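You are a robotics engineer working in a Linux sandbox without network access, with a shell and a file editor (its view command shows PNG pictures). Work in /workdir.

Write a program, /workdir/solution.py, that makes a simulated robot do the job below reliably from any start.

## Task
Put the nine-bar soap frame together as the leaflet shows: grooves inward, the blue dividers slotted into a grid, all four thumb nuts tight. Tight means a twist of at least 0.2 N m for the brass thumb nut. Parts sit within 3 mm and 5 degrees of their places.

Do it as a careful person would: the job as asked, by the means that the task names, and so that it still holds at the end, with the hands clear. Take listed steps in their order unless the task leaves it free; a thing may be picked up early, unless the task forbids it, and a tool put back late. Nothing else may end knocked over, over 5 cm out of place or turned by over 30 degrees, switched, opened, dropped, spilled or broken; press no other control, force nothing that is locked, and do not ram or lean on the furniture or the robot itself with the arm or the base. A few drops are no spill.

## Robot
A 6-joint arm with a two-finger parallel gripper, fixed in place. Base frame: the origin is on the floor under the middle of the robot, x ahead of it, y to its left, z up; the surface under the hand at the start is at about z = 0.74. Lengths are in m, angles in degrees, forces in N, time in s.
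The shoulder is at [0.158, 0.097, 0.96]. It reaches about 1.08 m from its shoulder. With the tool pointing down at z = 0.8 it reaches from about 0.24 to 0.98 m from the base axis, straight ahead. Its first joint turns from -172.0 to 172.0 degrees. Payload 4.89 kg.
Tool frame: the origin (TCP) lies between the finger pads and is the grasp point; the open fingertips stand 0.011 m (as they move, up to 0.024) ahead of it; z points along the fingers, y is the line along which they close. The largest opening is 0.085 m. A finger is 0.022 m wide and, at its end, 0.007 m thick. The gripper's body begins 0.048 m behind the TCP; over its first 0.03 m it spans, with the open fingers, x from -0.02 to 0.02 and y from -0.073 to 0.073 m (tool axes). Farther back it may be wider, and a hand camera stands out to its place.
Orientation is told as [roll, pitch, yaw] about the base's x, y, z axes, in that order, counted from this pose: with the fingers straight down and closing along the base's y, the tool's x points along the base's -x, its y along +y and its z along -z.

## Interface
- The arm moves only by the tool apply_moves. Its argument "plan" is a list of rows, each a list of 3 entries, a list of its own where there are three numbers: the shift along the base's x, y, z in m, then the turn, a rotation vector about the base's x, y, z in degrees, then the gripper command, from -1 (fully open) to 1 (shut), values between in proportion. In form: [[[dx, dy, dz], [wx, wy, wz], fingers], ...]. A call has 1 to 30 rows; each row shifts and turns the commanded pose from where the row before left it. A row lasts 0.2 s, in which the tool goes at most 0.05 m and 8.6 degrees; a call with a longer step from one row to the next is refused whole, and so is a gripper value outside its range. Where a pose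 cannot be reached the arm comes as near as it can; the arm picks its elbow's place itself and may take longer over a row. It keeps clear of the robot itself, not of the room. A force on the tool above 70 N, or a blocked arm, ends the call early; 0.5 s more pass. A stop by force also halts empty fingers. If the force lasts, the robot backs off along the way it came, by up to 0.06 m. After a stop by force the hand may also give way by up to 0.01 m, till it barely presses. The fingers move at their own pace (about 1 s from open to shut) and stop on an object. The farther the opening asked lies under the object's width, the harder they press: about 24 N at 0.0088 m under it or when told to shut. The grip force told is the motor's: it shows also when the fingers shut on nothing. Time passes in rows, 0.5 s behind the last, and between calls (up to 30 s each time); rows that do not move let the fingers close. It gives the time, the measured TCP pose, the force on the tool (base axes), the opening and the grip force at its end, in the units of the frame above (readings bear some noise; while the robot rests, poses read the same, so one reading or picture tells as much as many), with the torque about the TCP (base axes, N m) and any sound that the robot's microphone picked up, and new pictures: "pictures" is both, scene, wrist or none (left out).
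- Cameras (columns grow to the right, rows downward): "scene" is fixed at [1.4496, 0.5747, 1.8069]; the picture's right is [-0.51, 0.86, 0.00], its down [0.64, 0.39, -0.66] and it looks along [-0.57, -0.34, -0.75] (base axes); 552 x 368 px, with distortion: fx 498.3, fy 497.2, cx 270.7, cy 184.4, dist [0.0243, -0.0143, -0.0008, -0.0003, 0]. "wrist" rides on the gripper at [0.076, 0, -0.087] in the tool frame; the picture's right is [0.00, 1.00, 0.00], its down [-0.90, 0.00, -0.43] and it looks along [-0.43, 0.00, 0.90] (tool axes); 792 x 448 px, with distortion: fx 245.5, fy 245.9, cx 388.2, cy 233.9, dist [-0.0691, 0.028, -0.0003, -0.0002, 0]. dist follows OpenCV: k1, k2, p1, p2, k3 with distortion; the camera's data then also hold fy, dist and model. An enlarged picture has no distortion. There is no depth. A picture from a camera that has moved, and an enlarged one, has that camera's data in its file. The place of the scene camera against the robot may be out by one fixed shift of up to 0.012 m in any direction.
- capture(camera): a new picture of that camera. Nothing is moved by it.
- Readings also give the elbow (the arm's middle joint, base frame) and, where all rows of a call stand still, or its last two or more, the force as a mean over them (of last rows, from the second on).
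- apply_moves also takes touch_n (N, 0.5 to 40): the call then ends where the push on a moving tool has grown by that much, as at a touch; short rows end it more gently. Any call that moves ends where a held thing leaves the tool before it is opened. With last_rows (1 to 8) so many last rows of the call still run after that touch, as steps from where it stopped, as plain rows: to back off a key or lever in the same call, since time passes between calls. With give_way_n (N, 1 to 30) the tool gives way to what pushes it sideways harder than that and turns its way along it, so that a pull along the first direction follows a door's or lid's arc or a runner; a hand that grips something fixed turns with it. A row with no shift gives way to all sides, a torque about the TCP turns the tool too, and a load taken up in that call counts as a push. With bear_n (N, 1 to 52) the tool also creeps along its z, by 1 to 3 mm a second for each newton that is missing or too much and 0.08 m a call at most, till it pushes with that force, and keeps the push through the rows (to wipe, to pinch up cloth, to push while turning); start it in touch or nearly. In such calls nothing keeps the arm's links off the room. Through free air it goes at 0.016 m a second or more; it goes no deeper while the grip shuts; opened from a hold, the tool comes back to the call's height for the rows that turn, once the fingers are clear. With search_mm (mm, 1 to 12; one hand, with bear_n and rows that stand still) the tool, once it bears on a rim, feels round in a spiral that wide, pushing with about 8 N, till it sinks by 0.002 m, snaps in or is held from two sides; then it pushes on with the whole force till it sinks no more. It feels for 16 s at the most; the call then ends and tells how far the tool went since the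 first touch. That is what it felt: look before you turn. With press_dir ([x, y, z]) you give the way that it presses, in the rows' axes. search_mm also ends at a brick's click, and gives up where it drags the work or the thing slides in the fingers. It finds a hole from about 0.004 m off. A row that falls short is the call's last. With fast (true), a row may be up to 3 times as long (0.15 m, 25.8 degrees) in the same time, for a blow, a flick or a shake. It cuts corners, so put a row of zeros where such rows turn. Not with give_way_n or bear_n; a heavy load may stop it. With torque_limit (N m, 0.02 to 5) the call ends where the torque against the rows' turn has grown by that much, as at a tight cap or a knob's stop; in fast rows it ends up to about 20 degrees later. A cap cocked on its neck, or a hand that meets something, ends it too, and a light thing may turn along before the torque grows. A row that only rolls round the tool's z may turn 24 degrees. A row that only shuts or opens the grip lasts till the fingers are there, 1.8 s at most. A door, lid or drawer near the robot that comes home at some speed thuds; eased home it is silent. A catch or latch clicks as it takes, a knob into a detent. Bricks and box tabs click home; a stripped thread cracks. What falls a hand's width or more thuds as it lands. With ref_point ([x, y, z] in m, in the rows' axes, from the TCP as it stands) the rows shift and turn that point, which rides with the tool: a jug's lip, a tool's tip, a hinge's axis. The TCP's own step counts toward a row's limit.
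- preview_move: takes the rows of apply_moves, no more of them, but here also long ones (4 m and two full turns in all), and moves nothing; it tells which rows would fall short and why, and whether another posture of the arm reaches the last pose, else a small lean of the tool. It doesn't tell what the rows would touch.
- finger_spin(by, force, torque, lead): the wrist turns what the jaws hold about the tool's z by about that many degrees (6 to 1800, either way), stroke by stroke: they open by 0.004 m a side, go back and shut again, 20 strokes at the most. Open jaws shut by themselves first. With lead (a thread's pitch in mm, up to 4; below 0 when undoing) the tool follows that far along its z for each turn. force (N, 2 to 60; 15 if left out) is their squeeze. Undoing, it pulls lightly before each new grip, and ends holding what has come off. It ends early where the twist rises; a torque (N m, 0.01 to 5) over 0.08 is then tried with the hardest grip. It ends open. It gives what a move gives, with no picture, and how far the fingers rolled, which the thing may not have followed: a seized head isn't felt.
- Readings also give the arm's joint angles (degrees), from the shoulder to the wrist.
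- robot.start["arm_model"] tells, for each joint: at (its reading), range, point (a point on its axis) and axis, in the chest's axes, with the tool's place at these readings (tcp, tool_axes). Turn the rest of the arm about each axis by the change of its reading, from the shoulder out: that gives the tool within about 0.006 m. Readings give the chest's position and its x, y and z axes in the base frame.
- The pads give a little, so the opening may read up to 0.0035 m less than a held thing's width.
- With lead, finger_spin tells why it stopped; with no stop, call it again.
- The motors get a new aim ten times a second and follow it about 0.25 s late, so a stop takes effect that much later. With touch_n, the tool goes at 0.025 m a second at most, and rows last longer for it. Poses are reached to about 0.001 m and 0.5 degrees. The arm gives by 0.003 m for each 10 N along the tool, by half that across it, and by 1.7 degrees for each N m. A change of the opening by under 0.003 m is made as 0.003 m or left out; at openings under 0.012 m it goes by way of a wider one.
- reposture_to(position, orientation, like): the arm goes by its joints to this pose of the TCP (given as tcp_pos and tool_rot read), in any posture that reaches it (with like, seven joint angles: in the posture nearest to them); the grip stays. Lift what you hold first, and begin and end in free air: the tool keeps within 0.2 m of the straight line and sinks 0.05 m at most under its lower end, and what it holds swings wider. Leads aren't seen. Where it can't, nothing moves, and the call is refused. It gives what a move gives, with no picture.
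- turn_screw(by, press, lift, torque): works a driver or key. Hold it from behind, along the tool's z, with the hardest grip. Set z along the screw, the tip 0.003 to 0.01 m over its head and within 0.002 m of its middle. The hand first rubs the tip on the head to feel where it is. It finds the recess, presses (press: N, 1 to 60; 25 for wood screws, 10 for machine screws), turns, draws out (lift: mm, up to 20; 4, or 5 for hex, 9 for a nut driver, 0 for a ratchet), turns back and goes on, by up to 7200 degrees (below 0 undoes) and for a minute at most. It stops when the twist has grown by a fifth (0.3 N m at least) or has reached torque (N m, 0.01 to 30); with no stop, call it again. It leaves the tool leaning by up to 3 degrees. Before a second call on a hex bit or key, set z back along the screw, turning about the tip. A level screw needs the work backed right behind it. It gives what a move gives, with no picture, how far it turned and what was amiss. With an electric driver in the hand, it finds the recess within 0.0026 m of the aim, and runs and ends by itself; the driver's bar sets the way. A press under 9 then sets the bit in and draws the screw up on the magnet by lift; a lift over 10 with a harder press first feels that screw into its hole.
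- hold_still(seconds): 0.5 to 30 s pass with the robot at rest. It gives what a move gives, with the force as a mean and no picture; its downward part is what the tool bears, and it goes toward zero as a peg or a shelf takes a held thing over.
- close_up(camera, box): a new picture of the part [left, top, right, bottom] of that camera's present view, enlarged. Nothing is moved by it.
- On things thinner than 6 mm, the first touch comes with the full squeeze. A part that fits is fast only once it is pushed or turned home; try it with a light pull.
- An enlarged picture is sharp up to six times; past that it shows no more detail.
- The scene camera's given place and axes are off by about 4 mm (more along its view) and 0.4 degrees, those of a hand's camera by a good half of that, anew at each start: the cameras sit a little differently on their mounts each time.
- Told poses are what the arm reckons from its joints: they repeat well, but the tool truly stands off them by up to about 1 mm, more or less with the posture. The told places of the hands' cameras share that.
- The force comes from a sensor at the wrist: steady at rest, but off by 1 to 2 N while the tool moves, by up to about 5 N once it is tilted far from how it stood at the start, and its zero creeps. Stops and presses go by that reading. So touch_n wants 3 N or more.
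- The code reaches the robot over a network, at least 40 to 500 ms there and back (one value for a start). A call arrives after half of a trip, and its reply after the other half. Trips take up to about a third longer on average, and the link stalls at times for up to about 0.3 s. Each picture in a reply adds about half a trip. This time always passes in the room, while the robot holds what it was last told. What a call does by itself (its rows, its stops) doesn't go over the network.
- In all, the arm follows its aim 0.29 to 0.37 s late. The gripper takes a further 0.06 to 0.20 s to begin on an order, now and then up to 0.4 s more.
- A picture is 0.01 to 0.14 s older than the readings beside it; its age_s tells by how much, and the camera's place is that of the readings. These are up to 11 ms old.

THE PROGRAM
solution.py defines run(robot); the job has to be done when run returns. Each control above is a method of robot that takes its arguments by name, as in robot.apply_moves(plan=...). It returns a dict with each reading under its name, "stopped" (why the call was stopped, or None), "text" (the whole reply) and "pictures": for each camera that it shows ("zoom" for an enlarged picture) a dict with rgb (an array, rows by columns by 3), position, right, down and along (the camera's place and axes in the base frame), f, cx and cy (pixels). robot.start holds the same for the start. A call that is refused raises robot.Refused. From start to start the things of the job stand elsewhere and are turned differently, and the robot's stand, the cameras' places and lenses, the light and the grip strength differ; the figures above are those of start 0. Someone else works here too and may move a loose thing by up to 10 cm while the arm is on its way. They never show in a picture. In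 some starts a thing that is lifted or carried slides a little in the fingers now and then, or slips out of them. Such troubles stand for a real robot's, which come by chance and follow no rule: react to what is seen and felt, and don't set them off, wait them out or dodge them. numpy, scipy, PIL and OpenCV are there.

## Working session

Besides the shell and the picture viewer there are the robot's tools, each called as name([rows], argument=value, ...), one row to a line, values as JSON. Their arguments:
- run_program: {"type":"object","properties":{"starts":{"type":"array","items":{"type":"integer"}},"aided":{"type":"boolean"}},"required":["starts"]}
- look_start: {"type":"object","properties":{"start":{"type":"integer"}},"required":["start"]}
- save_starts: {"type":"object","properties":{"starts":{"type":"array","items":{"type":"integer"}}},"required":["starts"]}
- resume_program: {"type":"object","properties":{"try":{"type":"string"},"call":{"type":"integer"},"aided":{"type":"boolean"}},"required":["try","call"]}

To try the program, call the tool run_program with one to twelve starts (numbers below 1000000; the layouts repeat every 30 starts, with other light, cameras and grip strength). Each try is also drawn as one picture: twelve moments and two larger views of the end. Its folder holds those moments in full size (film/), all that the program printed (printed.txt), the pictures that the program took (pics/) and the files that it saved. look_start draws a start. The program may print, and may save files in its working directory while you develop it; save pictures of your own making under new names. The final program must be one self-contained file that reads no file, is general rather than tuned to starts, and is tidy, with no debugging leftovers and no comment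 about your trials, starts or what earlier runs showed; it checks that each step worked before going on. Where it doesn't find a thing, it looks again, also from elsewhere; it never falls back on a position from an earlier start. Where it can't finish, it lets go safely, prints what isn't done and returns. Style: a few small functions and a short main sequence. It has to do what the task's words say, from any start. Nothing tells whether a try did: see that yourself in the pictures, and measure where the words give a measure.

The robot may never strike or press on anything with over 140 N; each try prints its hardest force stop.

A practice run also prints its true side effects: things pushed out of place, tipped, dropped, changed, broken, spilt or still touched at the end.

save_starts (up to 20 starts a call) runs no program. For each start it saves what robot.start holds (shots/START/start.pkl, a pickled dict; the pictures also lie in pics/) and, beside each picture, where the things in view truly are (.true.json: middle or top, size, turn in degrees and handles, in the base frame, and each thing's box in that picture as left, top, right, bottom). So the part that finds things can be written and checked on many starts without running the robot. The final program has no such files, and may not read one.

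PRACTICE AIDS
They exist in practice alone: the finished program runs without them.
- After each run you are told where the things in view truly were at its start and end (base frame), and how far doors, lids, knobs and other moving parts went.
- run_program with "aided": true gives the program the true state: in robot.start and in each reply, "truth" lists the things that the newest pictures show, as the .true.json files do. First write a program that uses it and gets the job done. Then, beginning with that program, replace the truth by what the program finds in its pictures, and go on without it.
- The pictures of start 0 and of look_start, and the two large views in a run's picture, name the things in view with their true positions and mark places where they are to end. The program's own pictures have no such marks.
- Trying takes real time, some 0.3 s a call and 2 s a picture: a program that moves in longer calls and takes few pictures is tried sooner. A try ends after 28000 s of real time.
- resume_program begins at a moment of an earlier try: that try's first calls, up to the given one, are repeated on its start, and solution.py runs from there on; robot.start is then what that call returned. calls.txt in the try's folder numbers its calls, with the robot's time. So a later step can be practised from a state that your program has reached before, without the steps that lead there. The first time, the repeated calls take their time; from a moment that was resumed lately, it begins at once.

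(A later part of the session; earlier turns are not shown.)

```bash
cd /workdir/dev; cat p8_job.py
```

```text
# ---------------------------------------------------------------- taking a part

def descend(arm, distance, step, touch, sway=0.0):
    """Lowers the tool till it has gone this far or touches, circling by sway. Returns how far it went."""
    start = arm.tool[2, 3]
    first = arm.tool  #DBG
    drops = np.linspace(0, max(distance, 0), int(max(distance, 0) / step) + 2)[1:]
    poses = [moved(arm.aim, (sway * np.cos(k), sway * np.sin(k), -drop)) for k, drop in enumerate(drops)]
    arm.follow(poses + 2 * [moved(arm.aim, -drops[-1] * UP)], touch_n=touch)
    note('  descend %.1f of %.1f' % ((start - arm.tool[2, 3]) / MM, distance / MM), arm.reply['stopped'] and arm.reply['stopped'][:18], arm.reply['ft_force'], arm.reply['wrist_torque'], change_of(inverse(first) @ arm.tool))  #DBG
    return start - arm.tool[2, 3]


def holds(arm, part):
    return -4 * MM < arm.width - part.width < 2.5 * MM and arm.width > 1 * MM


def check_hold(bench):
    if not holds(bench.arm, bench.held):
        raise Trouble(f"the {bench.held.shape.name} is no longer in the hand")


def measure_grip(bench):
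    """Fits the held part to the hand's picture. Returns how far it had turned in the fingers, in degrees.

    One picture tells a part's slant only if it is a long wall, and how far it has slid out of the fingers
    unless it is a short divider, whose end lies straight under the camera.
    """
    check_hold(bench)
    arm, part = bench.arm, bench.held
    before, top = part.grip, carry(part.grip, Part(part.shape, np.eye(4)).corners(0, (0, -15)))
    view = bench.eye.look(carry(arm.tool, np.maximum(top, (-0.02, -1, -1))))
    tool, best = bench.eye.tool_in(view), MATCH
    slants, slant_spread = ((0, -4, 4, -8, 8), 3) if part.shape is LONG_WALL else ((0,), 0.05)
    sinks, sink_spread = ((0,), 0.05) if part.shape is SHORT_DIVIDER else ((0, 6, 14, 22), 5)
    for sink, slant in product(sinks, slants):
        trial = Part(part.shape, tool @ pose((0, 0, sink * MM), (0, slant, 0)) @ before)
        match = fit([view], [trial], (0.3, 1, sink_spread, 0.3, slant_spread, 0.5), 4 * MM, about=tool).mean()
        if match > best:
            best, part.grip = match, inverse(tool) @ trial.pose
        if best > 0.85:
            break
    note('grip', round(best, 2), change_of(inverse(before) @ part.grip), 'now', place_of(part.grip) / MM, 'width %.1f' % (arm.width / MM))  #DBG
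    return tilt_of(inverse(before) @ part.grip)


def bother(arm, tool):
    """How far the hand has to turn and to go to this pose, with its last joint kept away from its stops."""
    now, then = arm.posture(arm.aim), arm.posture(tool)
    way = np.linalg.norm(place_of(tool) - place_of(arm.aim))
    return abs(then.roll - now.roll) + 3 * max(abs(then.roll) - 110, 0) + 200 * way if then.is_possible() else np.inf


def ways_to_seat(bench, shape, grip):
    """The free seats at which the arm can hold a part so gripped, each with the grip as it applies."""
    turns = (0,) if shape in WALLS else (0, 180) if shape in DIVIDERS else range(0, 360, 15)
    ways = []
    for seat, turn in product(bench.free_seats(shape), turns if lean_of(grip) < 36 else ()):
        turned = grip @ level(0, 0, 0, turn)
        tools = [moved(bench.base.pose @ seat, rise * MM * UP) @ inverse(turned) for rise in (0, shape.entry + 20)]
        ways.append((max(bother(bench.arm, tool) for tool in tools), seat, turned))
    return [way[1:] for way in sorted(ways, key=lambda way: way[0]) if way[0] < np.inf]


def plan(bench, part):
    """The price and the best grasp for a loose part. One that the arm can't bring to a seat is second choice."""
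    detour = 150 if part.shape in DIVIDERS else 12
    return best_grasp(bench.arm, part, bench.obstacles(but=part),
                      lambda grip: 0 if ways_to_seat(bench, part.shape, grip) else detour)


def look_again(bench, part, grasp):
    """Follows a loose part in a new picture, and the grasp with it."""
    before = Part(part.shape, part.pose)
    view = bench.look(part.corners(15, (0,) if is_level(part.pose) else (0, -part.shape.size[2])))
    match = best_way_round([view], part, bench.boxes(but=part)) if part.shows_a_face() else 1
    turn = wrapped(turn_of(part.pose @ inverse(before.pose))[2], 180)
    note('approach', part.shape.name, (grasp.along, grasp.tip, grasp.rake), 'room %.0f cost %.0f' % (grasp.room, grasp.cost), round(match, 2), show(part.pose), (part.middle() - before.middle()) / MM, round(turn, 2), 'w %.0f' % (grasp.width() / MM))  #DBG
    if match < MATCH:
        raise Trouble(f"the {part.shape.name} is no longer where it was seen")
    grasp.box = Box(level(*part.middle(), turn) @ pose(-before.middle()) @ grasp.box.pose, grasp.box.half)


def close_on(arm, part, grasp):
    """Shuts the fingers. A part that has to roll into line with them is given room for that by a slow rise."""
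    part.home, part.square = part.pose, is_level(part.pose)
    part.width, part.grip = grasp.width(), grasp.grip(part, arm.tool)
    arm.set_opening(0)
    note('  closed', arm.width, arm.reply['gripper_force'], arm.reply['ft_force'], arm.reply['wrist_torque'])  #DBG
    for _ in range(abs(grasp.tip) // 5):
        if arm.width > part.width + 0.5 * MM:
            arm.move(moved(arm.aim, 6 * MM * UP), step=2 * MM)
            note('  rose', arm.width, arm.reply['gripper_force'], arm.reply['ft_force'], arm.reply['stopped'])  #DBG
    if not holds(arm, part):
        raise Trouble(f"the fingers did not get hold of the {part.shape.name}")


def take(bench, part, grasp):
    """Brings the open hand round a loose part, shuts it there and lifts."""
    arm = bench.arm
    tool, arm.opening = grasp.hand()
    bench.travel(backed(tool, LIFT))
    bench.loose.remove(part)
    look_again(bench, part, grasp)
    tool, opening = grasp.hand()
    arm.settle(backed(tool, 0.045), (0.6, 0.3, 1.0, 0.3, 0.3, 0.2))
    try:
        arm.move(backed(arm.aim, -0.045), step=4 * MM, touch_n=6)
        if np.linalg.norm(place_of(arm.tool) - place_of(tool)) > 4 * MM:
            raise Trouble(f"the fingers met something on their way to the {part.shape.name}")
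        look_again(bench, part, grasp)
        tool = arm.aim
        close_on(arm, part, grasp)
    except Trouble:
        arm.move(tool, step=4 * MM, touch_n=6) if arm.opening == 0 else None
        arm.set_opening(opening)
        arm.move(backed(arm.aim, LIFT), step=0.01)
        raise
    bench.held = part
    arm.rise_to(arm.aim[2, 3] + (0.03 if part.shape is NUT else LIFT), step=0.01)
    note('  lifted', arm.width, arm.reply['stopped'], arm.reply['ft_force'], arm.reply['wrist_torque'])  #DBG
    measure_grip(bench) if lean_of(part.grip) < 36 else check_hold(bench)


def drag_clear(bench, part):
    """Presses the shut fingertips on a part that can't be grasped, and drags it to where there is more room."""
    arm = bench.arm
    tool, way = best_drag(arm, part, bench.obstacles(but=part))
    note('drag', part.shape.name, part.middle(), way, tool is not None and (place_of(tool), yaw_and_lean(tool)))  #DBG
    if way is None:
        return
    arm.opening = 0
    bench.travel(backed(tool, LIFT))
    bench.loose.remove(part)
    arm.move(tool, step=4 * MM, touch_n=5)
    descend(arm, 0.015, 1 * MM, 5)
    arm.move(moved(arm.aim, way), step=3 * MM, bear_n=10, press_dir=[0, 0, -1])
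    note('  dragged', arm.reply['tcp_pos'], arm.reply['ft_force'], arm.reply['stopped'])  #DBG
    arm.aim = arm.tool
    arm.move(backed(arm.aim, LIFT), step=0.01)


def pick(bench, shape):
    """Takes the loose part of this shape that is easiest to get at; first of all one that lies on the frame."""
    above_base = block(bench.base.pose, (-145, 145), (-100, 100), (0, 100))
    plans = [(*plan(bench, part), part, above_base.distance(part.box().surface(0.01)).min() <= 0)
             for part in bench.waiting(shape)]
    if not plans:
        raise Trouble(f"no {shape.name} is to be seen")
    _, grasp, part, _ = min(plans, key=lambda plan: plan[0] - 1000 * plan[3])
    bench.misses += 1
    if not grasp or (bench.misses % 3 == 0 and not is_level(part.pose)):
        drag_clear(bench, part)
        raise Trouble(f"the {shape.name} lay where it could not be grasped")
    take(bench, part, grasp)
    bench.misses = 0


def let_go(bench):
    arm = bench.arm
    arm.set_opening(bench.held.width + 11 * MM)
    arm.move(backed(arm.aim, 0.04), step=0.01)
    bench.held = None


def spots_for(bench, shape):
    """Level places on which a part may be set down, to be taken anew."""
    if shape is NUT:
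        return [level(x, y, TABLE_Z, yaw) for x, y, _ in bench.places for yaw in range(0, 360, 30)]
    if shape in WALLS:
        return [bench.base.pose @ level(0, 0, 0, yaw) for yaw in (15, -15, 165, -165)]
    if shape is LONG_DIVIDER:
        ledges = LONG_WALL.seats
    else:
        ledges = [seat @ pose((0, y, 0)) for seat in bench.free_seats(shape) for y in (0.015, -0.01, -0.035)]
    return [bench.base.pose @ ledge @ level(0, 0, 0, yaw) for ledge in ledges for yaw in (0, 180)]


def best_place(bench):
    """Where the held part is best set down, so that the next grasp gets it nearer to its seat."""
    arm, part, obstacles = bench.arm, bench.held, bench.obstacles()
    places = [(price, spot @ stance) for price, stance in stances(part.shape) for spot in spots_for(bench, part.shape)
              if price or part.shape not in DIVIDERS]
    places.append((300, part.home))
    choices = []
    for price, place in places + [(price + 40, moved(place, 3 * MM * UP)) for price, place in places]:
        tool, placed = place @ inverse(part.grip), Part(part.shape, place)
        is_free = all(other.box().distance(placed.box().surface(0.01)).min() > 8 * MM for other in bench.loose)
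        if lean_of(tool) < MOST_LEAN_AT_REST and is_free:
            price += tightness(arm, tool, part.width + 11 * MM, placed, obstacles)
            choices.append((price + abs(abs(arm.posture(tool).roll) - 90) / 50 + (part.shape is NUT) * bother(arm, tool) / 20, placed))
    choices = sorted((choice for choice in choices if choice[0] < np.inf), key=lambda choice: choice[0])[:10]
    if not choices:
        raise Trouble(f"there is no room to set the {part.shape.name} down")
    if choices[0][0] >= 100:
        choices = [(price + min(plan(bench, placed)[0], 500), placed) for price, placed in choices]
    price, placed = min(choices, key=lambda choice: choice[0])
    note('set down', part.shape.name, round(price), placed.middle() / MM, turn_of(placed.pose), [round(c[0]) for c in choices])  #DBG
    return placed.pose


def set_down(bench):
    """Sets the held part down.

    If it touches early, it has slid along the fingers. A nut that is not stood upright may roll or topple.
    """
    arm, part = bench.arm, bench.held
    place = best_place(bench)
    tool = place @ inverse(part.grip)
    bench.travel(moved(tool, 0.02 * UP))
    descend(arm, 0.03, 1 * MM, 4)
    check_hold(bench)
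    slide = np.clip((arm.tool[2, 3] + 1 * MM - tool[2, 3]) / -tool[2, 2], 0, 8 * MM)
    part.pose = moved(place, slide * tool[:3, 2] * (1, 1, 0))
    note('  early %.1f' % ((arm.tool[2, 3] - tool[2, 3]) / MM))  #DBG
    come_to_rest(part)
    let_go(bench)
    if part.shape is NUT and not is_level(place):
        bench.find_lost(part.middle())
    else:
        bench.loose.append(part)


# ---------------------------------------------------------------- fitting a part

def level_in_hand(bench):
    """Presses the held divider on top of a wall, which sets it square in the fingers."""
    arm, part = bench.arm, bench.held
    height = part.shape.size[2] * MM
    spots = [wall.pose @ level(0, -2 * MM, height, yaw) for wall in bench.fitted for yaw in (0, 180)
             if wall.shape in WALLS and wall.shape.size[0] > part.shape.size[0]]
    spot = min(spots, key=lambda spot: bother(arm, moved(spot, 0.07 * UP) @ inverse(part.grip)))
    bench.travel(moved(spot, 0.07 * UP) @ inverse(part.grip))
    descend(arm, 0.085, 1.5 * MM, 7)
    check_hold(bench)
    part.square, part.grip = True, inverse(arm.tool) @ spot
    note('levelled', place_of(part.grip) / MM)  #DBG
    measure_grip(bench)


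def hover(bench, seat, height):
    """Holds the part exactly this high over its seat."""
    arm, part = bench.arm, bench.held

    def tool_at(rise):
        return moved(bench.seat_pose(part.shape, seat), rise * UP) @ inverse(part.grip)

    bench.travel(arm.within_reach(tool_at(height + (0.012 if part.shape is NUT else 0.045))))
    if bench.refit_frame([bench.look(bench.frame_points())]).max() < MATCH:
        raise Trouble("the frame is no longer where it was seen")
    arm.move(tool_at(height + 0.012), step=0.01)
    measure_grip(bench)
    arm.settle(tool_at(height))


def lower_wall(bench, seat, sway):
    """Lowers the held wall into its seat, unless it catches. Tells whether it went in."""
    arm, shape = bench.arm, bench.held.shape
    depth = (shape.entry + 5) * MM
    hover(bench, seat, depth)
    gone = descend(arm, 12 * MM, 0.5 * MM if sway else 1 * MM, 8 if sway else 4, sway)
    if gone < 10 * MM or measure_grip(bench) > 0.6:
        return False
    gone += descend(arm, depth - gone - 5 * MM, 2.5 * MM, 8)
    gone += descend(arm, depth - gone + 2 * MM, 1 * MM, 5)
    if gone < depth - 2 * MM and (shape is LONG_WALL or gone > depth - 9 * MM):
        gone += arm.press(10, give_way_n=2)
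    return gone > depth - 9 * MM


def lower_divider(bench, seat, sway):
    """Lowers the held divider into its seat. One that catches stops farther short than one that has slid unseen."""
    arm, shape = bench.arm, bench.held.shape
    depth = (shape.entry + 15) * MM
    hover(bench, seat, depth)
    gone = descend(arm, depth - 40 * MM, 0.7 * MM if sway else 1.5 * MM, 8, sway)
    gone += descend(arm, depth - gone - 10 * MM, 2 * MM, 8)
    gone += descend(arm, depth - gone + 4 * MM, 1 * MM, 6)
    return gone > depth - (30 if shape is SHORT_DIVIDER else 14) * MM


def carry_round(bench, seat):
    """Carries the held nut to its corner low over the table, and round the frame: it could not be got out of a cell."""
    arm, obstacles = bench.arm, bench.obstacles()
    (x, y, _), (stud_x, stud_y, _) = carry(inverse(bench.base.pose), place_of(arm.aim)), place_of(seat)
    lane, end = np.copysign(0.16, y), np.copysign(0.2, stud_x)
    corners = [(x, lane)] if abs(y) < 0.13 else []
    for corner in corners + ([(stud_x, lane)] if lane * stud_y > 0 else [(end, lane), (end, stud_y)]):
        places = [bench.base.pose @ level(*corner, height * MM) for height in range(30, 121, 10)]
        tools = [arm.within_reach(place @ inverse(bench.held.grip)) for place in places]
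        bench.travel(next((tool for tool in tools if bench.is_clear(tool, obstacles)), tools[-1]))


def lower_nut(bench, seat, sway):
    """Lowers the held nut over its stud, onto the start of the thread. Tells whether it got there."""
    depth = (NUT.entry + 5 - THREAD) * MM
    carry_round(bench, seat)
    hover(bench, seat, depth + THREAD * MM)
    gone = descend(bench.arm, depth + 2 * MM, 0.5 * MM if sway else 1 * MM, 5, sway)
    if gone < depth - 2.5 * MM:
        gone += bench.arm.press(8, search_mm=4)
    return depth - 2.5 * MM < gone < depth + 4 * MM


def draw_within_reach(bench):
    """Slides the frame nearer, by the end wall in the hand, if the arm could not stand over all the studs."""
    arm = bench.arm
    over_studs = [hand_down(carry(bench.base.pose @ seat, 0.045 * UP), 0) for seat in NUT.seats]
    shortfall = 10 * MM - min(arm.posture(tool).slack for tool in over_studs)
    if shortfall > 0:
        along, start = bench.base.pose[:3, 0], place_of(arm.tool)
        way = np.sign(along @ (arm.shoulder - start)) * (1.1 * shortfall + 3 * MM)
        arm.move(moved(arm.aim, way * along), step=2 * MM)
        note('dragged', shortfall, place_of(arm.tool) - start, arm.reply['ft_force'], arm.reply['stopped'])  #DBG
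        motion = pose((place_of(arm.tool) - start) * (1, 1, 0))
        bench.shift_frame(motion)
        bench.held.pose = motion @ bench.held.pose


def screw_down(bench, nut):
    """Runs a nut down its stud till it is tight enough, and turns on till it is quite tight or the fingers slip."""
    arm, top = bench.arm, place_of(nut.pose)
    yaw = arm.posture(hand_down(top, 0)).swing + 75
    arm.opening = 0.04
    bench.travel(hand_down(top + 0.045 * UP, yaw))
    seen = Part(NUT, moved(nut.pose, THREAD * MM / 2 * UP))
    match = fit([bench.look(seen.corners(15))], [seen], (0.5, 0.5, 4, 1, 1, 0.01), 5 * MM).mean()
    note('on stud', round(match, 2), change_of(inverse(nut.pose) @ seen.pose))  #DBG
    if match < MATCH:
        bench.fitted.remove(nut)
        raise Trouble("a thumb nut is not on its stud")
    for height in (18, 15, 14, 14, 14, 14):
        arm.settle(hand_down(top + height * MM * UP, yaw), (0.4, 0.4, 1.0, 0.3, 0.3, 5))
        nut.tight = arm.spin(1800, TIGHT_ENOUGH) >= TIGHT_ENOUGH
        if nut.tight or arm.width < 0.03:
            break
    if nut.tight:
        arm.spin(150, TIGHT)
    arm.set_opening(0.04)
    arm.move(moved(arm.aim, 0.04 * UP), step=0.01)
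    if not nut.tight:
        raise Trouble("a thumb nut does not get tight")


def is_plain(part):
    """Tells whether a held wall or nut was taken from where it stood level, and a wall square and near its middle."""
    x, _, z = place_of(part.grip) / MM
    return part.square and (part.shape is NUT or abs(x) < 20 and -16 < z < 4 and lean_of(part.grip) < 4)


def get_ready(bench, shape):
    """Gets a part into the hand so that it can be fitted, and returns its seat.

    One that is awkwardly held is set down and taken anew.
    """
    for _ in range(7):
        if not bench.held:
            pick(bench, shape)
        part = bench.held
        if shape in DIVIDERS and lean_of(part.grip) < 36 and not part.square:
            level_in_hand(bench)
        if (shape in DIVIDERS or is_plain(part)) and (ways := ways_to_seat(bench, shape, part.grip)):
            seat, part.grip = ways[0]
            return seat
        set_down(bench)
    raise Trouble(f"no good grip on the {shape.name}")


def install(bench, shape):
    """Takes a part and fits it. Where it catches, it is squared in the hand and felt in, circling ever wider."""
    arm = bench.arm
    lower = lower_wall if shape in WALLS else lower_divider if shape in DIVIDERS else lower_nut
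    for sway in (0, 1.0, 1.5, 2.0):
        seat = get_ready(bench, shape)
        went_in = lower(bench, seat, sway * MM)
        check_hold(bench)
        if went_in:
            break
        arm.rise_to(LOW_LOOK_Z + 0.03, step=0.005)
        level_in_hand(bench) if shape in DIVIDERS else set_down(bench)
    else:
        raise Trouble(f"the {shape.name} does not go into its place")
    part = bench.held
    part.seat, part.pose = seat, bench.seat_pose(shape, seat)
    if shape is NUT:
        part.pose = moved(part.pose, (place_of(arm.tool @ part.grip) - place_of(part.pose)) * (1, 1, 0))
    if shape is END_WALL:
        draw_within_reach(bench)
    let_go(bench)
    bench.fitted.append(part)
    if shape is NUT:
        screw_down(bench, part)


# ---------------------------------------------------------------- checking the work

def sits_home(bench, part, views):
    """Tells whether the views show a fitted part down in its seat."""
    seen = Part(part.shape, part.pose)
    match = fit(views, [seen], ANY_WAY, 4 * MM, bench.boxes(but=part))
    ends = carry(inverse(bench.base.pose @ part.seat) @ seen.pose, Part(part.shape, np.eye(4)).corners(0))
    note('check', part.shape.name, match, change_of(inverse(bench.base.pose @ part.seat) @ seen.pose), ends[:, 2] / MM)  #DBG
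    return match.min() > MATCH and ends[:, 2].max() < 2 * MM


def press_home(bench, part):
    """Presses on both ends of a fitted wall or divider. Tells whether they are felt at the height of the seat."""
    arm, heights = bench.arm, []
    arm.opening = 0
    for side in (-1, 1):
        spot = carry(bench.base.pose @ part.seat, (side * 0.36 * part.shape.size[0] * MM, 0, 0))
        swing = arm.posture(hand_down(spot, 0)).swing
        tool = hand_down(spot + fingertip(0) * MM * UP, swing + wrapped(yaw_of(part.pose) + 90 - swing, 180))
        bench.travel(moved(tool, 0.075 * UP))
        descend(arm, 0.085, 2 * MM, 15)
        heights.append(arm.tool[2, 3] - tool[2, 3])
    note('pressed', part.shape.name, np.array(heights) / MM)  #DBG
    return np.abs(heights).max() < 2.5 * MM


def inspect(bench):
    """Looks at the frame from both sides, and sets right what does not sit home."""
    bench.arm.opening = 0
    views = bench.looks_from([(0.05, 0.03, 90), (-0.05, -0.03, -90)], 0.96, bench.frame_points())
    bench.find_frame(views)
    for part in list(bench.fitted):
        if part.shape is NUT and not (sits_home(bench, part, views) and part.tight):
            screw_down(bench, part)
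        elif part.shape is not NUT and not (sits_home(bench, part, views) or press_home(bench, part)):
            bench.fitted.remove(part)
            bench.loose.append(Part(part.shape, part.pose))
            fit(views, bench.loose[-1:], ANY_WAY, 4 * MM)
            raise Trouble(f"a {part.shape.name} does not sit in its place")


def start_afresh(bench):
    """After a trouble: looks anew at the frame and the loose parts, and for lost ones first where the hand was."""
    scene = place_of(bench.arm.tool)
    if bench.held and not holds(bench.arm, bench.held):
        bench.held = None
    if not bench.held:
        bench.arm.opening = 0
    views = bench.overview()
    bench.find_frame(views)
    bench.forget_moved(views)
    bench.find_lost(scene)


def complete(bench, shape):
    """One step of the leaflet: fits all parts of this shape and checks them. Gives up on a trouble that persists."""
    troubles = Counter()
    while max(troubles.values(), default=0) < 5:
        try:
            if troubles:
                start_afresh(bench)
            for kind in KIT[:KIT.index(shape) + 1]:
                while bench.free_seats(kind):
                    install(bench, kind)
            return inspect(bench)
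        except Trouble as trouble:
            print("Trouble:", trouble)
            note('TROUBLE', trouble)  #DBG
            troubles[str(trouble), len(bench.fitted)] += 1
    raise Trouble(f"the {shape.name}s are not all in place")


def withdraw(bench):
    """Puts down what the hand still holds, and takes the hand up and out of the way."""
    if bench.held and holds(bench.arm, bench.held):
        try:
            set_down(bench)
        except Trouble as trouble:
            print("Trouble:", trouble)
    bench.arm.rise_to(1.0)


def run(robot):
    bench = Bench(robot)
    steps = list(KIT)
    try:
        bench.survey()
        while steps:
            complete(bench, steps[0])
            del steps[0]
        print("The frame is together, and all four thumb nuts are tight.")
    except (Trouble, robot.Refused) as trouble:
        print(f"Stopped: {trouble}. Not done: the", ", ".join(f"{shape.name}s" for shape in steps))
    withdraw(bench)
```

```bash
cd /workdir/dev; cat p3_vision.py p3b_fallen.py
```

```text
# ---------------------------------------------------------------- fitting edges to pictures

class View:
    """A picture with its camera; mount is the correction of the camera's told pose."""

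    def __init__(self, picture, mount=None, blockers=()):
        self.image = np.asarray(picture["rgb"], np.float32)
        self.told = np.eye(4)
        self.told[:3, :3] = Rotation.from_matrix(
            np.column_stack([picture[axis] for axis in ("right", "down", "along")])).as_matrix()
        self.told[:3, 3] = picture["position"]
        self.mount = np.eye(4) if mount is None else mount
        self.focal = np.array([picture["f"], picture.get("fy", picture["f"])])
        self.centre = np.array([picture["cx"], picture["cy"]]) - 0.5
        self.lens = picture.get("dist", np.zeros(5))
        self.blockers = list(blockers)

    @property
    def pose(self):
        return self.told @ self.mount

    def pixels(self, points):
        local = carry(inverse(self.pose), points)
        depth = np.maximum(local[..., 2], 1e-3)
        x, y = np.clip(local[..., 0] / depth, -3, 3), np.clip(local[..., 1] / depth, -3, 3)
        k1, k2, p1, p2, k3 = self.lens
        r2 = x * x + y * y
        inner = np.minimum(r2, 3.5)
        gain = 1 + inner * (k1 + inner * (k2 + inner * k3))
        bent = np.stack([x * gain + 2 * p1 * x * y + p2 * (r2 + 2 * x * x),
                         y * gain + 2 * p2 * x * y + p1 * (r2 + 2 * y * y)], axis=-1)
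        return self.centre + self.focal * bent

    def shows(self, points, others=()):
        pixels = self.pixels(points)
        shown = np.all((pixels > 3) & (pixels < np.array(self.image.shape[1::-1]) - 4), axis=-1)
        for box in [*self.blockers, *others]:
            shown &= ~box.hides(place_of(self.pose), points)
        return shown


def seen_edges(view, part, others):
    """The edge samples of the part's upper faces in this view: points in its frame, pixels, and pixels per m outward."""
    edges = part.shape.edges[part.shape.edges[:, 9:12] @ part.pose[2, :3] > TURNED_UP]
    points, along, outward, face, rounding = np.split(edges, [3, 6, 9, 12], axis=1)
    ray = unit(carry(inverse(part.pose), place_of(view.pose)) - points)
    across = unit(np.cross(along, ray))
    flank = dot(ray, outward) > 0
    points = points - rounding * (outward + face) + rounding * np.where(flank[:, None], unit(outward + face), across)
    placed = carry(part.pose, points)
    keep = view.shows(placed, others) & (dot(ray, face) > 0.15) & ~(flank & (rounding[:, 0] > 0.9 * MM))
    pixels = view.pixels(placed)
    tangent = unit(view.pixels(carry(part.pose, points + 0.1 * MM * along)) - pixels)
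    step = (view.pixels(carry(part.pose, points + 0.1 * MM * across)) - pixels) / (0.1 * MM)
    step -= dot(step, tangent)[:, None] * tangent
    return points[keep], pixels[keep], step[keep]


def edge_profiles(view, colour, pixels, normals, offsets):
    """How steeply the colour falls at these offsets, in pixels, across each edge sample."""
    grey = view.image @ np.float32(colour)
    line = pixels[:, None] + offsets[:, None] * normals[:, None]
    aside = normals[:, None, ::-1] * (1, -1)
    values = np.mean([map_coordinates(grey, (line + k * aside).T[::-1], order=1, mode="nearest").T
                      for k in (-1, 0, 1)], axis=0)
    return -2 * gaussian_filter1d(values, 1.6, axis=1, order=1, mode="nearest")


def find_edges(view, part, others, reach):
    """Where the picture has the part's edges, searched within reach (m) of where they should be."""
    points, pixels, step = seen_edges(view, part, others)
    if len(points) == 0:
        return points, pixels, step, np.zeros(0)
    normals, span = unit(step), np.maximum(np.linalg.norm(step, axis=1) * reach, 1.5)[:, None]
    offsets = np.arange(-np.ceil(span.max()) - 1, np.ceil(span.max()) + 1.1, 0.5)
    fall = np.max([edge_profiles(view, colour, pixels, normals, offsets) for colour in part.shape.colours], axis=0)
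    left, middle, right = fall[:, :-2], fall[:, 1:-1], fall[:, 2:]
    peaks = (middle >= left) & (middle > right) & (np.abs(offsets[1:-1]) <= span)
    merit = np.where(peaks, np.sqrt(np.maximum(middle, 0)) * (1 - 0.6 * (offsets[1:-1] / span) ** 2), 0)
    rows, best = np.arange(len(points)), merit.argmax(axis=1)
    left, middle, right = left[rows, best], middle[rows, best], right[rows, best]
    offset = offsets[best + 1] + 0.25 * (left - right) / np.minimum(left - 2 * middle + right, -1e-6)
    trust = np.where(merit[rows, best] > 0, np.clip((middle - 1.5) / 5, 0, 1), 0)
    return points, pixels + np.clip(offset, -span[:, 0], span[:, 0])[:, None] * normals, step, trust


def nudge(change):
    """The small pose given as three shifts in mm and three turns in degrees."""
    return pose(change[:3] * MM, change[3:])


def change_of(matrix):
    return np.concatenate([place_of(matrix) / MM, turn_of(matrix)])


def edge_equations(view, part, others, reach):
    """Misfits in mm, their weights, and their slopes for a nudge of the part and of the camera."""
    points, found, step, trust = find_edges(view, part, others, reach)
    placed, gauge = carry(part.pose, points), step / (dot(step, step)[:, None] * MM)
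    pixels = view.pixels(placed)
    misfit = dot(found - pixels, gauge)
    slope = np.stack([dot(view.pixels(placed + 0.01 * MM * axis) - pixels, gauge) / 0.01 for axis in np.eye(3)], axis=1)
    slopes = []
    for frame in (part.pose, view.pose):
        local = slope @ frame[:3, :3]
        slopes.append(np.hstack([local, np.radians(np.cross(carry(inverse(frame), placed) / MM, local))]))
    pixel_size = np.linalg.norm(gauge, axis=1)
    limit = np.maximum(reach / MM, 1.2 * pixel_size)
    weight = trust * np.maximum(1 - (misfit / limit) ** 2, 0) ** 2
    return misfit, weight, 1 / (0.3 ** 2 + pixel_size ** 2), slopes[0], -slopes[1]


def all_equations(views, parts, others, reach):
    for view, part in product(views, parts):
        hiding = [*others, *(other.box() for other in parts if other is not part)]
        yield part, edge_equations(view, part, hiding, reach)


def match_of(views, parts, others=()):
    """The shares of the lengthwise and of the crosswise edges, as far as in view, that the views bear out."""
    hits, crosswise = [], []
    for _, (_, weight, _, slopes, _) in all_equations(views, parts, others, 1.3 * MM):
        hits.extend(weight > 0.2)
        crosswise.extend(np.abs(slopes[:, 0]) > 0.4)
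    hits, crosswise = np.array(hits, bool), np.array(crosswise, bool)
    return np.array([hits[group].mean() for group in (~crosswise, crosswise) if group.sum() >= 4] or [0.0])


def fit(views, parts, spread, reach=2 * MM, others=(), about=None, calibrate=False):
    """Moves the parts, as one rigid body, onto their edges in the views.

    spread tells how far (mm and degrees, about these axes or else the first part's) they may lie from their
    present pose. With calibrate the camera's mount is fitted too. Returns how well they match in the end.
    """
    start = axes = parts[0].pose if about is None else about
    mount = views[0].mount
    prior = 1 / np.concatenate([spread, [3, 3, 3, 0.4, 0.4, 0.4] if calibrate else [1e-4] * 6]) ** 2
    for now in np.geomspace(reach, 0.5 * MM, 6)[[0, 0, 1, 2, 3, 4, 5]]:
        normal = np.diag(prior)
        pull = -prior * np.concatenate([change_of(inverse(start) @ axes),
                                        change_of(inverse(mount) @ views[0].mount)])
        for part, (misfit, weight, sharpness, of_part, of_camera) in all_equations(views, parts, others, now):
            slopes = np.hstack([of_part @ adjoint(inverse(part.pose) @ axes), of_camera])
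            normal += slopes.T @ (slopes * (weight * sharpness)[:, None])
            pull += slopes.T @ (misfit * weight * sharpness)
        change = np.linalg.solve(normal, pull)
        motion = axes @ nudge(change[:6]) @ inverse(axes)
        axes = motion @ axes
        for part in parts:
            part.pose = motion @ part.pose
        for view in views if calibrate else ():
            view.mount = view.mount @ nudge(change[6:])
    return match_of(views, parts, others)


def adjoint(matrix):
    """Tells a nudge about one frame as a nudge about another; matrix is the first seen from the second."""
    rotation = matrix[:3, :3]
    lever = np.radians(np.cross(place_of(matrix) / MM, rotation.T).T)
    return np.block([[rotation, lever], [np.zeros((3, 3)), rotation]])


# ---------------------------------------------------------------- searching pictures for a part

def grid_about(centre, half, step, z):
    offsets = np.arange(-round(half / step), round(half / step) + 1) * step
    xs, ys = np.meshgrid(centre[0] + offsets, centre[1] + offsets)
    return np.stack([xs, ys, np.full_like(xs, z)], axis=-1)


def from_above(view, points):
    """The view's colours at a grid of points."""
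    pixels = view.pixels(points).astype(np.float32)
    shrink = np.linalg.norm(np.diff(pixels[len(pixels) // 2], axis=0), axis=1)[len(pixels) // 2]
    image = cv2.GaussianBlur(view.image, (0, 0), max(0.4 * shrink, 0.3))
    return cv2.remap(image, pixels[..., 0], pixels[..., 1], cv2.INTER_LINEAR)


def edge_field(views, colour, points, others):
    """For a level grid of points: the direction in which the colour falls there, up to length 1."""
    total, count = 0, 0
    for view in views:
        grey = cv2.GaussianBlur(from_above(view, points) @ np.float32(colour), (0, 0), 0.8)
        fall = -np.stack(np.gradient(grey)[::-1], axis=-1)
        shown = view.shows(points, others)[..., None]
        total = total + shown * fall / (np.linalg.norm(fall, axis=-1, keepdims=True) + 4)
        count = count + shown
    return np.float32(total / np.maximum(count, 1))


def edge_stencil(edges, yaw, step):
    """A two-channel kernel that averages an edge field along these edges, turned by yaw."""
    edges, turn = edges[(edges[:, 2] == 0) & (edges[:, 11] == 1)], level(0, 0, 0, yaw)[:2, :2]
    spots, outward = edges[:, :2] @ turn.T / step, edges[:, 6:8] @ turn.T
    half = np.ceil(np.abs(spots).max(axis=0)).astype(int) + 1
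    stencil = np.zeros((2 * half[1] + 1, 2 * half[0] + 1, 2), np.float32)
    low = np.floor(spots).astype(int)
    for corner in product((0, 1), repeat=2):
        share = np.prod(1 - np.abs(spots - low - corner), axis=1, keepdims=True)
        np.add.at(stencil, tuple((low + corner + half).T[::-1]), share * outward / len(edges))
    return stencil


def search(views, shape, centre, half, step, z=None, others=(), yaws=None, most=6):
    """The likeliest level poses of a shape within half (m) of the centre, as (score, Part), best first."""
    z = TABLE_Z + shape.rest * MM if z is None else z
    radius = shape.size[0] * MM / 2
    points = grid_about(centre, half + radius, step, z)
    field = edge_field(views, shape.colours[0], points, others)
    if yaws is None:
        yaws = [0.0] if shape is NUT else np.arange(0, 180, np.degrees(1.5 * step / radius))
    best, best_yaw = np.full(points.shape[:2], -1.0), np.zeros(points.shape[:2])
    for yaw in yaws:
        stencil = edge_stencil(shape.edges, yaw, step)
        score = sum(cv2.filter2D(field[..., k], -1, stencil[..., k], borderType=cv2.BORDER_CONSTANT) for k in (0, 1))
        best_yaw[score > best] = yaw
        best = np.maximum(best, score)
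    best[np.abs(points[..., :2] - centre[:2]).max(axis=-1) > half] = -1
    found = []
    while len(found) < most and best.max() > 0:
        spot = np.unravel_index(best.argmax(), best.shape)
        part = Part(shape, level(*points[spot], best_yaw[spot]))
        found.append((best[spot], part))
        best[part.box().distance(points) < 12 * MM] = -1
    return found


# ---------------------------------------------------------------- parts that lie any way

def poses_from(places, axes):
    poses = np.tile(np.eye(4), (len(places), 1, 1))
    poses[:, :3, :3], poses[:, :3, 3] = axes, places
    return poses


def contrast(views, shape, poses, every=4):
    """For each of the poses: how clearly the views show the upper faces of the shape there, from -1 to 1."""
    points, outward, face = (shape.edges[::every, k:k + 3] @ poses[:, :3, :3].transpose(0, 2, 1) for k in (0, 6, 9))
    upper, total = face[..., 2] > TURNED_UP, 0
    for view in views:
        grey = view.image @ np.float32(shape.colours[0])
        inner, outer = (map_coordinates(grey, view.pixels(poses[:, None, :3, 3] + points + step * outward).T[::-1],
                                        order=1, mode="nearest").T for step in (-1.5 * MM, 1.5 * MM))
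        total = total + (inner - outer) / (np.abs(inner - outer) + 15)
    return np.sum(total * upper, axis=1) / np.maximum(upper.sum(axis=1), 1) / len(views)


def line_in_space(views, view, line):
    """The pose of a straight edge that one view shows as if it lay level: where the other views agree most."""
    eye, ends = place_of(view.pose), carry(line.pose, [(-0.06, 0, 0), (0.06, 0, 0)])
    heights = np.array([(z - rise, z + rise) for z in np.arange(TABLE_Z, TABLE_Z + 0.125, 4 * MM)
                        for rise in np.arange(-0.03, 0.031, 3 * MM)])
    ends = eye + (ends - eye) * ((heights - eye[2]) / (ends[:, 2] - eye[2]))[..., None]
    along = unit(ends[:, 1] - ends[:, 0])
    inward = unit(np.cross(UP, along))
    poses = poses_from(ends.mean(axis=1), np.stack([along, inward, np.cross(along, inward)], axis=-1))
    return poses[contrast(views, line.shape, poses, 2).argmax()]


def wall_at_line(views, shape, line):
    """The contrast of the wall that has one of its long upper edges on this line, and that wall."""
    _, width, height = np.multiply(shape.size, MM)
    corners = np.array(list(product([0], (-width / 2, width / 2), (-height, 0))))
    poses = []
    for roll in (pose(turn=(angle, 0, 0)) for angle in range(-150, 151, 6) if not 0 < abs(angle) < 30):
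        corner = max(carry(roll, corners), key=lambda corner: corner[2] - 2 * corner[1])
        poses += [line @ pose((shift, 0, 0) - corner) @ roll for shift in np.arange(-0.06, 0.061, 3 * MM)]
    scores = contrast(views, shape, np.array(poses))
    return scores.max(), Part(shape, poses[scores.argmax()])


def walls_by_lines(views, shape, centre, half, known):
    """Guesses at a wall, from the long straight edges that no known thing explains."""
    length = 0.8 * shape.size[0]
    line = Shape("edge", (length, 2, 2), shape.colours, edge((-length / 2, 0, 0), (length / 2, 0, 0)), 0)
    masks, guesses = [Box(box.pose, box.half + 2 * MM) for box in map(Part.box, known)], []
    for view in views:
        for _, seen in search([view], line, centre, half, 2 * MM, others=masks, yaws=np.arange(0, 360, 1.5), most=10):
            guesses.append(wall_at_line(views, shape, line_in_space(views, view, seen)))
    return [part for _, part in sorted(guesses, key=lambda guess: -guess[0])[:10]]


def tints_in(view, shape, known):
    """The pixels that clearly have a nut's or a divider's colour, those that may, and those of no known such thing."""
    image = cv2.GaussianBlur(view.image, (0, 0), 1) * view.image.mean() / np.median(view.image, axis=(0, 1))
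    yellow, red = image @ np.float32([-1, 2, -1]), image @ np.float32([1, 0, -1])
    explained = np.zeros(red.shape, np.uint8)
    for part in known:
        if part.shape is LEAFLET or part.shape.colours == shape.colours:
            corners = view.pixels(part.corners(2.5, (2.5, -2.5 - part.shape.size[2])))
            cv2.fillConvexPoly(explained, cv2.convexHull(np.int32(corners)), 1)
    if shape is NUT:
        return np.minimum(yellow, red) > 25, (red > 22) & (yellow > 0.16 * red), explained == 0
    blue = -red > 0.05 * image.sum(axis=-1) + 8
    return blue, blue, cv2.erode(1 - explained, np.ones((3, 3))) > 0


def tinted_spot(views, tints, centre, half, least):
    """The point, at any height, where the views show the most of the tint, if over the least share; or None."""
    best = None
    for z in np.arange(TABLE_Z + 0.002, TABLE_Z + 0.12, 8 * MM):
        points = grid_about(centre, half, 3 * MM, z)
        seen = [cv2.remap(np.float32(clear & unknown), np.float32(view.pixels(points)), None, cv2.INTER_NEAREST)
                for view, (clear, _, unknown) in zip(views, tints)]
        share = cv2.blur(np.mean(seen, axis=0), (9, 9))
        if share.max() > least:
            best, least = points[np.unravel_index(share.argmax(), share.shape)], share.max()
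    return best


def by_outline(views, shape, centre, half, known):
    """The nut or divider whose outline, in all the views, fits an unexplained patch of its colour; or None."""
    tints = [tints_in(view, shape, known) for view in views]
    if (spot := tinted_spot(views, tints, centre, half, 0.15)) is None:
        return None
    fan, reaches = compass(24)[:, :2].T, {}
    for view, (_, tinted, unknown) in zip(views, tints):
        patches = cv2.connectedComponents(np.uint8(tinted))[1].T * unknown.T
        if len(pixels := np.argwhere(patches)):
            nearest = pixels[np.linalg.norm(pixels - view.pixels(spot), axis=1).argmin()]
            reaches[view] = (np.argwhere(patches == patches[tuple(nearest)]) @ fan).max(axis=0)
    top = pose((0, 0, shape.size[2] * MM / 2))
    hull = Part(shape, top).corners(0, (0, -shape.size[2])) if shape in DIVIDERS else np.vstack(
        [circle((0, 0, z), radius, 24)[:, :3] for z, radius in ((7.5, 13), (-1.5, 13), (-8, 6))])

    def misfit(change):
        points = carry(pose(spot + change[:3] * MM, change[3:]), hull)
        return np.concatenate([(view.pixels(points) @ fan).max(axis=0) - reach for view, reach in reaches.items()])

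    starts = [change_of(level(0, 0, 0, yaw) @ pose(turn=(roll, 0, 0)))
              for yaw in range(-180, 180, 60) for roll in (25, 80, 140)]
    best = min((least_squares(misfit, start, loss="cauchy", f_scale=2, max_nfev=60) for start in starts),
               key=lambda found: found.cost)
    note('outline', round(best.cost), best.x)  #DBG
    return Part(shape, pose(spot + best.x[:3] * MM, best.x[3:]) @ top)


def fit_freely(views, part, others):
    """Fits a part that lies any way, and scores the fit.

    How a standing divider leans can't be told from its narrow top. What counts with a divider are its ends and slots.
    """
    on_edge = part.shape in DIVIDERS and abs(part.pose[2, 1]) < TURNED_UP
    match = fit(views, [part], (5, 5, 5, 0.01 if on_edge else 8, 4, 4), 5 * MM, others)
    return (match[-1] if part.shape in DIVIDERS else match.min()) + contrast(views, part.shape, part.pose[None], 1)[0]


def stray_bar(views, shape, centre, half, known):
    """A wall or divider that lies any way, or None. A divider's outline counts for more than its top alone."""
    guesses = [(0, part) for _, part in search(views, shape, centre, half, 2 * MM, most=4)]
    if shape in WALLS:
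        guesses += [(0, part) for part in walls_by_lines(views, shape, centre, half, known)]
    elif outlined := by_outline(views, shape, centre, half, known):
        guesses += [(0.15, outlined.flipped((roll, 0, 0))) for roll in (0, 180)]
    boxes, best, least = [part.box() for part in known], None, 1.2
    for bonus, part in guesses:
        score, points = bonus + fit_freely(views, part, boxes), part.box().surface(8 * MM)
        is_free = all(box.distance(points).min() > -6 * MM and part.box().distance(place_of(box.pose)) > 0
                      for box in boxes)
        if score > least and is_free and points[:, 2].min() > TABLE_Z - 5 * MM:
            best, least = part, score
    note('stray', shape.name, round(least, 2), best and (best.middle(), turn_of(best.pose)))  #DBG
    return best


def stray_nut(views, centre, half, known):
    """A thumb nut that lies any way, or None. Its upper face tells which way up it is; on its side, its outline."""
    if not (outlined := by_outline(views, NUT, centre, half, known)):
        return None
    for start in (pose(outlined.middle() + 8 * MM * UP), outlined.pose):
        ways = [Part(NUT, start), Part(NUT, start @ pose((0, 0, -10 * MM), (0, 180, 0)))]
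        matches = [fit(views, [way], (5, 5, 5, 0.01, 0.01, 0.01), 5 * MM, [part.box() for part in known]).mean()
                   for way in ways]
        note('stray nut', np.array(matches))  #DBG
        if max(matches) > 0.75:
            return ways[np.argmax(matches)]
    return outlined


def stray_part(views, shape, centre, half, known):
    return stray_nut(views, centre, half, known) if shape is NUT else stray_bar(views, shape, centre, half, known)


def come_to_rest(part):
    """Sets a part that was found to lie nearly flat on the table or on the base exactly so."""
    points, middle = part.corners(0, (0, -part.shape.size[2])), part.middle()
    axis = np.abs(part.pose[2, :3]).argmax()
    turn = np.degrees(np.cross(part.pose[:3, axis] * np.sign(part.pose[2, axis]), UP))
    for floor in (TABLE_Z, TABLE_Z + BASE.rest * MM):
        motion = pose((*middle[:2], floor + part.shape.size[axis] * MM / 2), turn) @ pose(-middle)
        if np.linalg.norm(carry(motion, points) - points, axis=1).max() < 3.5 * MM:
            part.pose = motion @ part.pose
```

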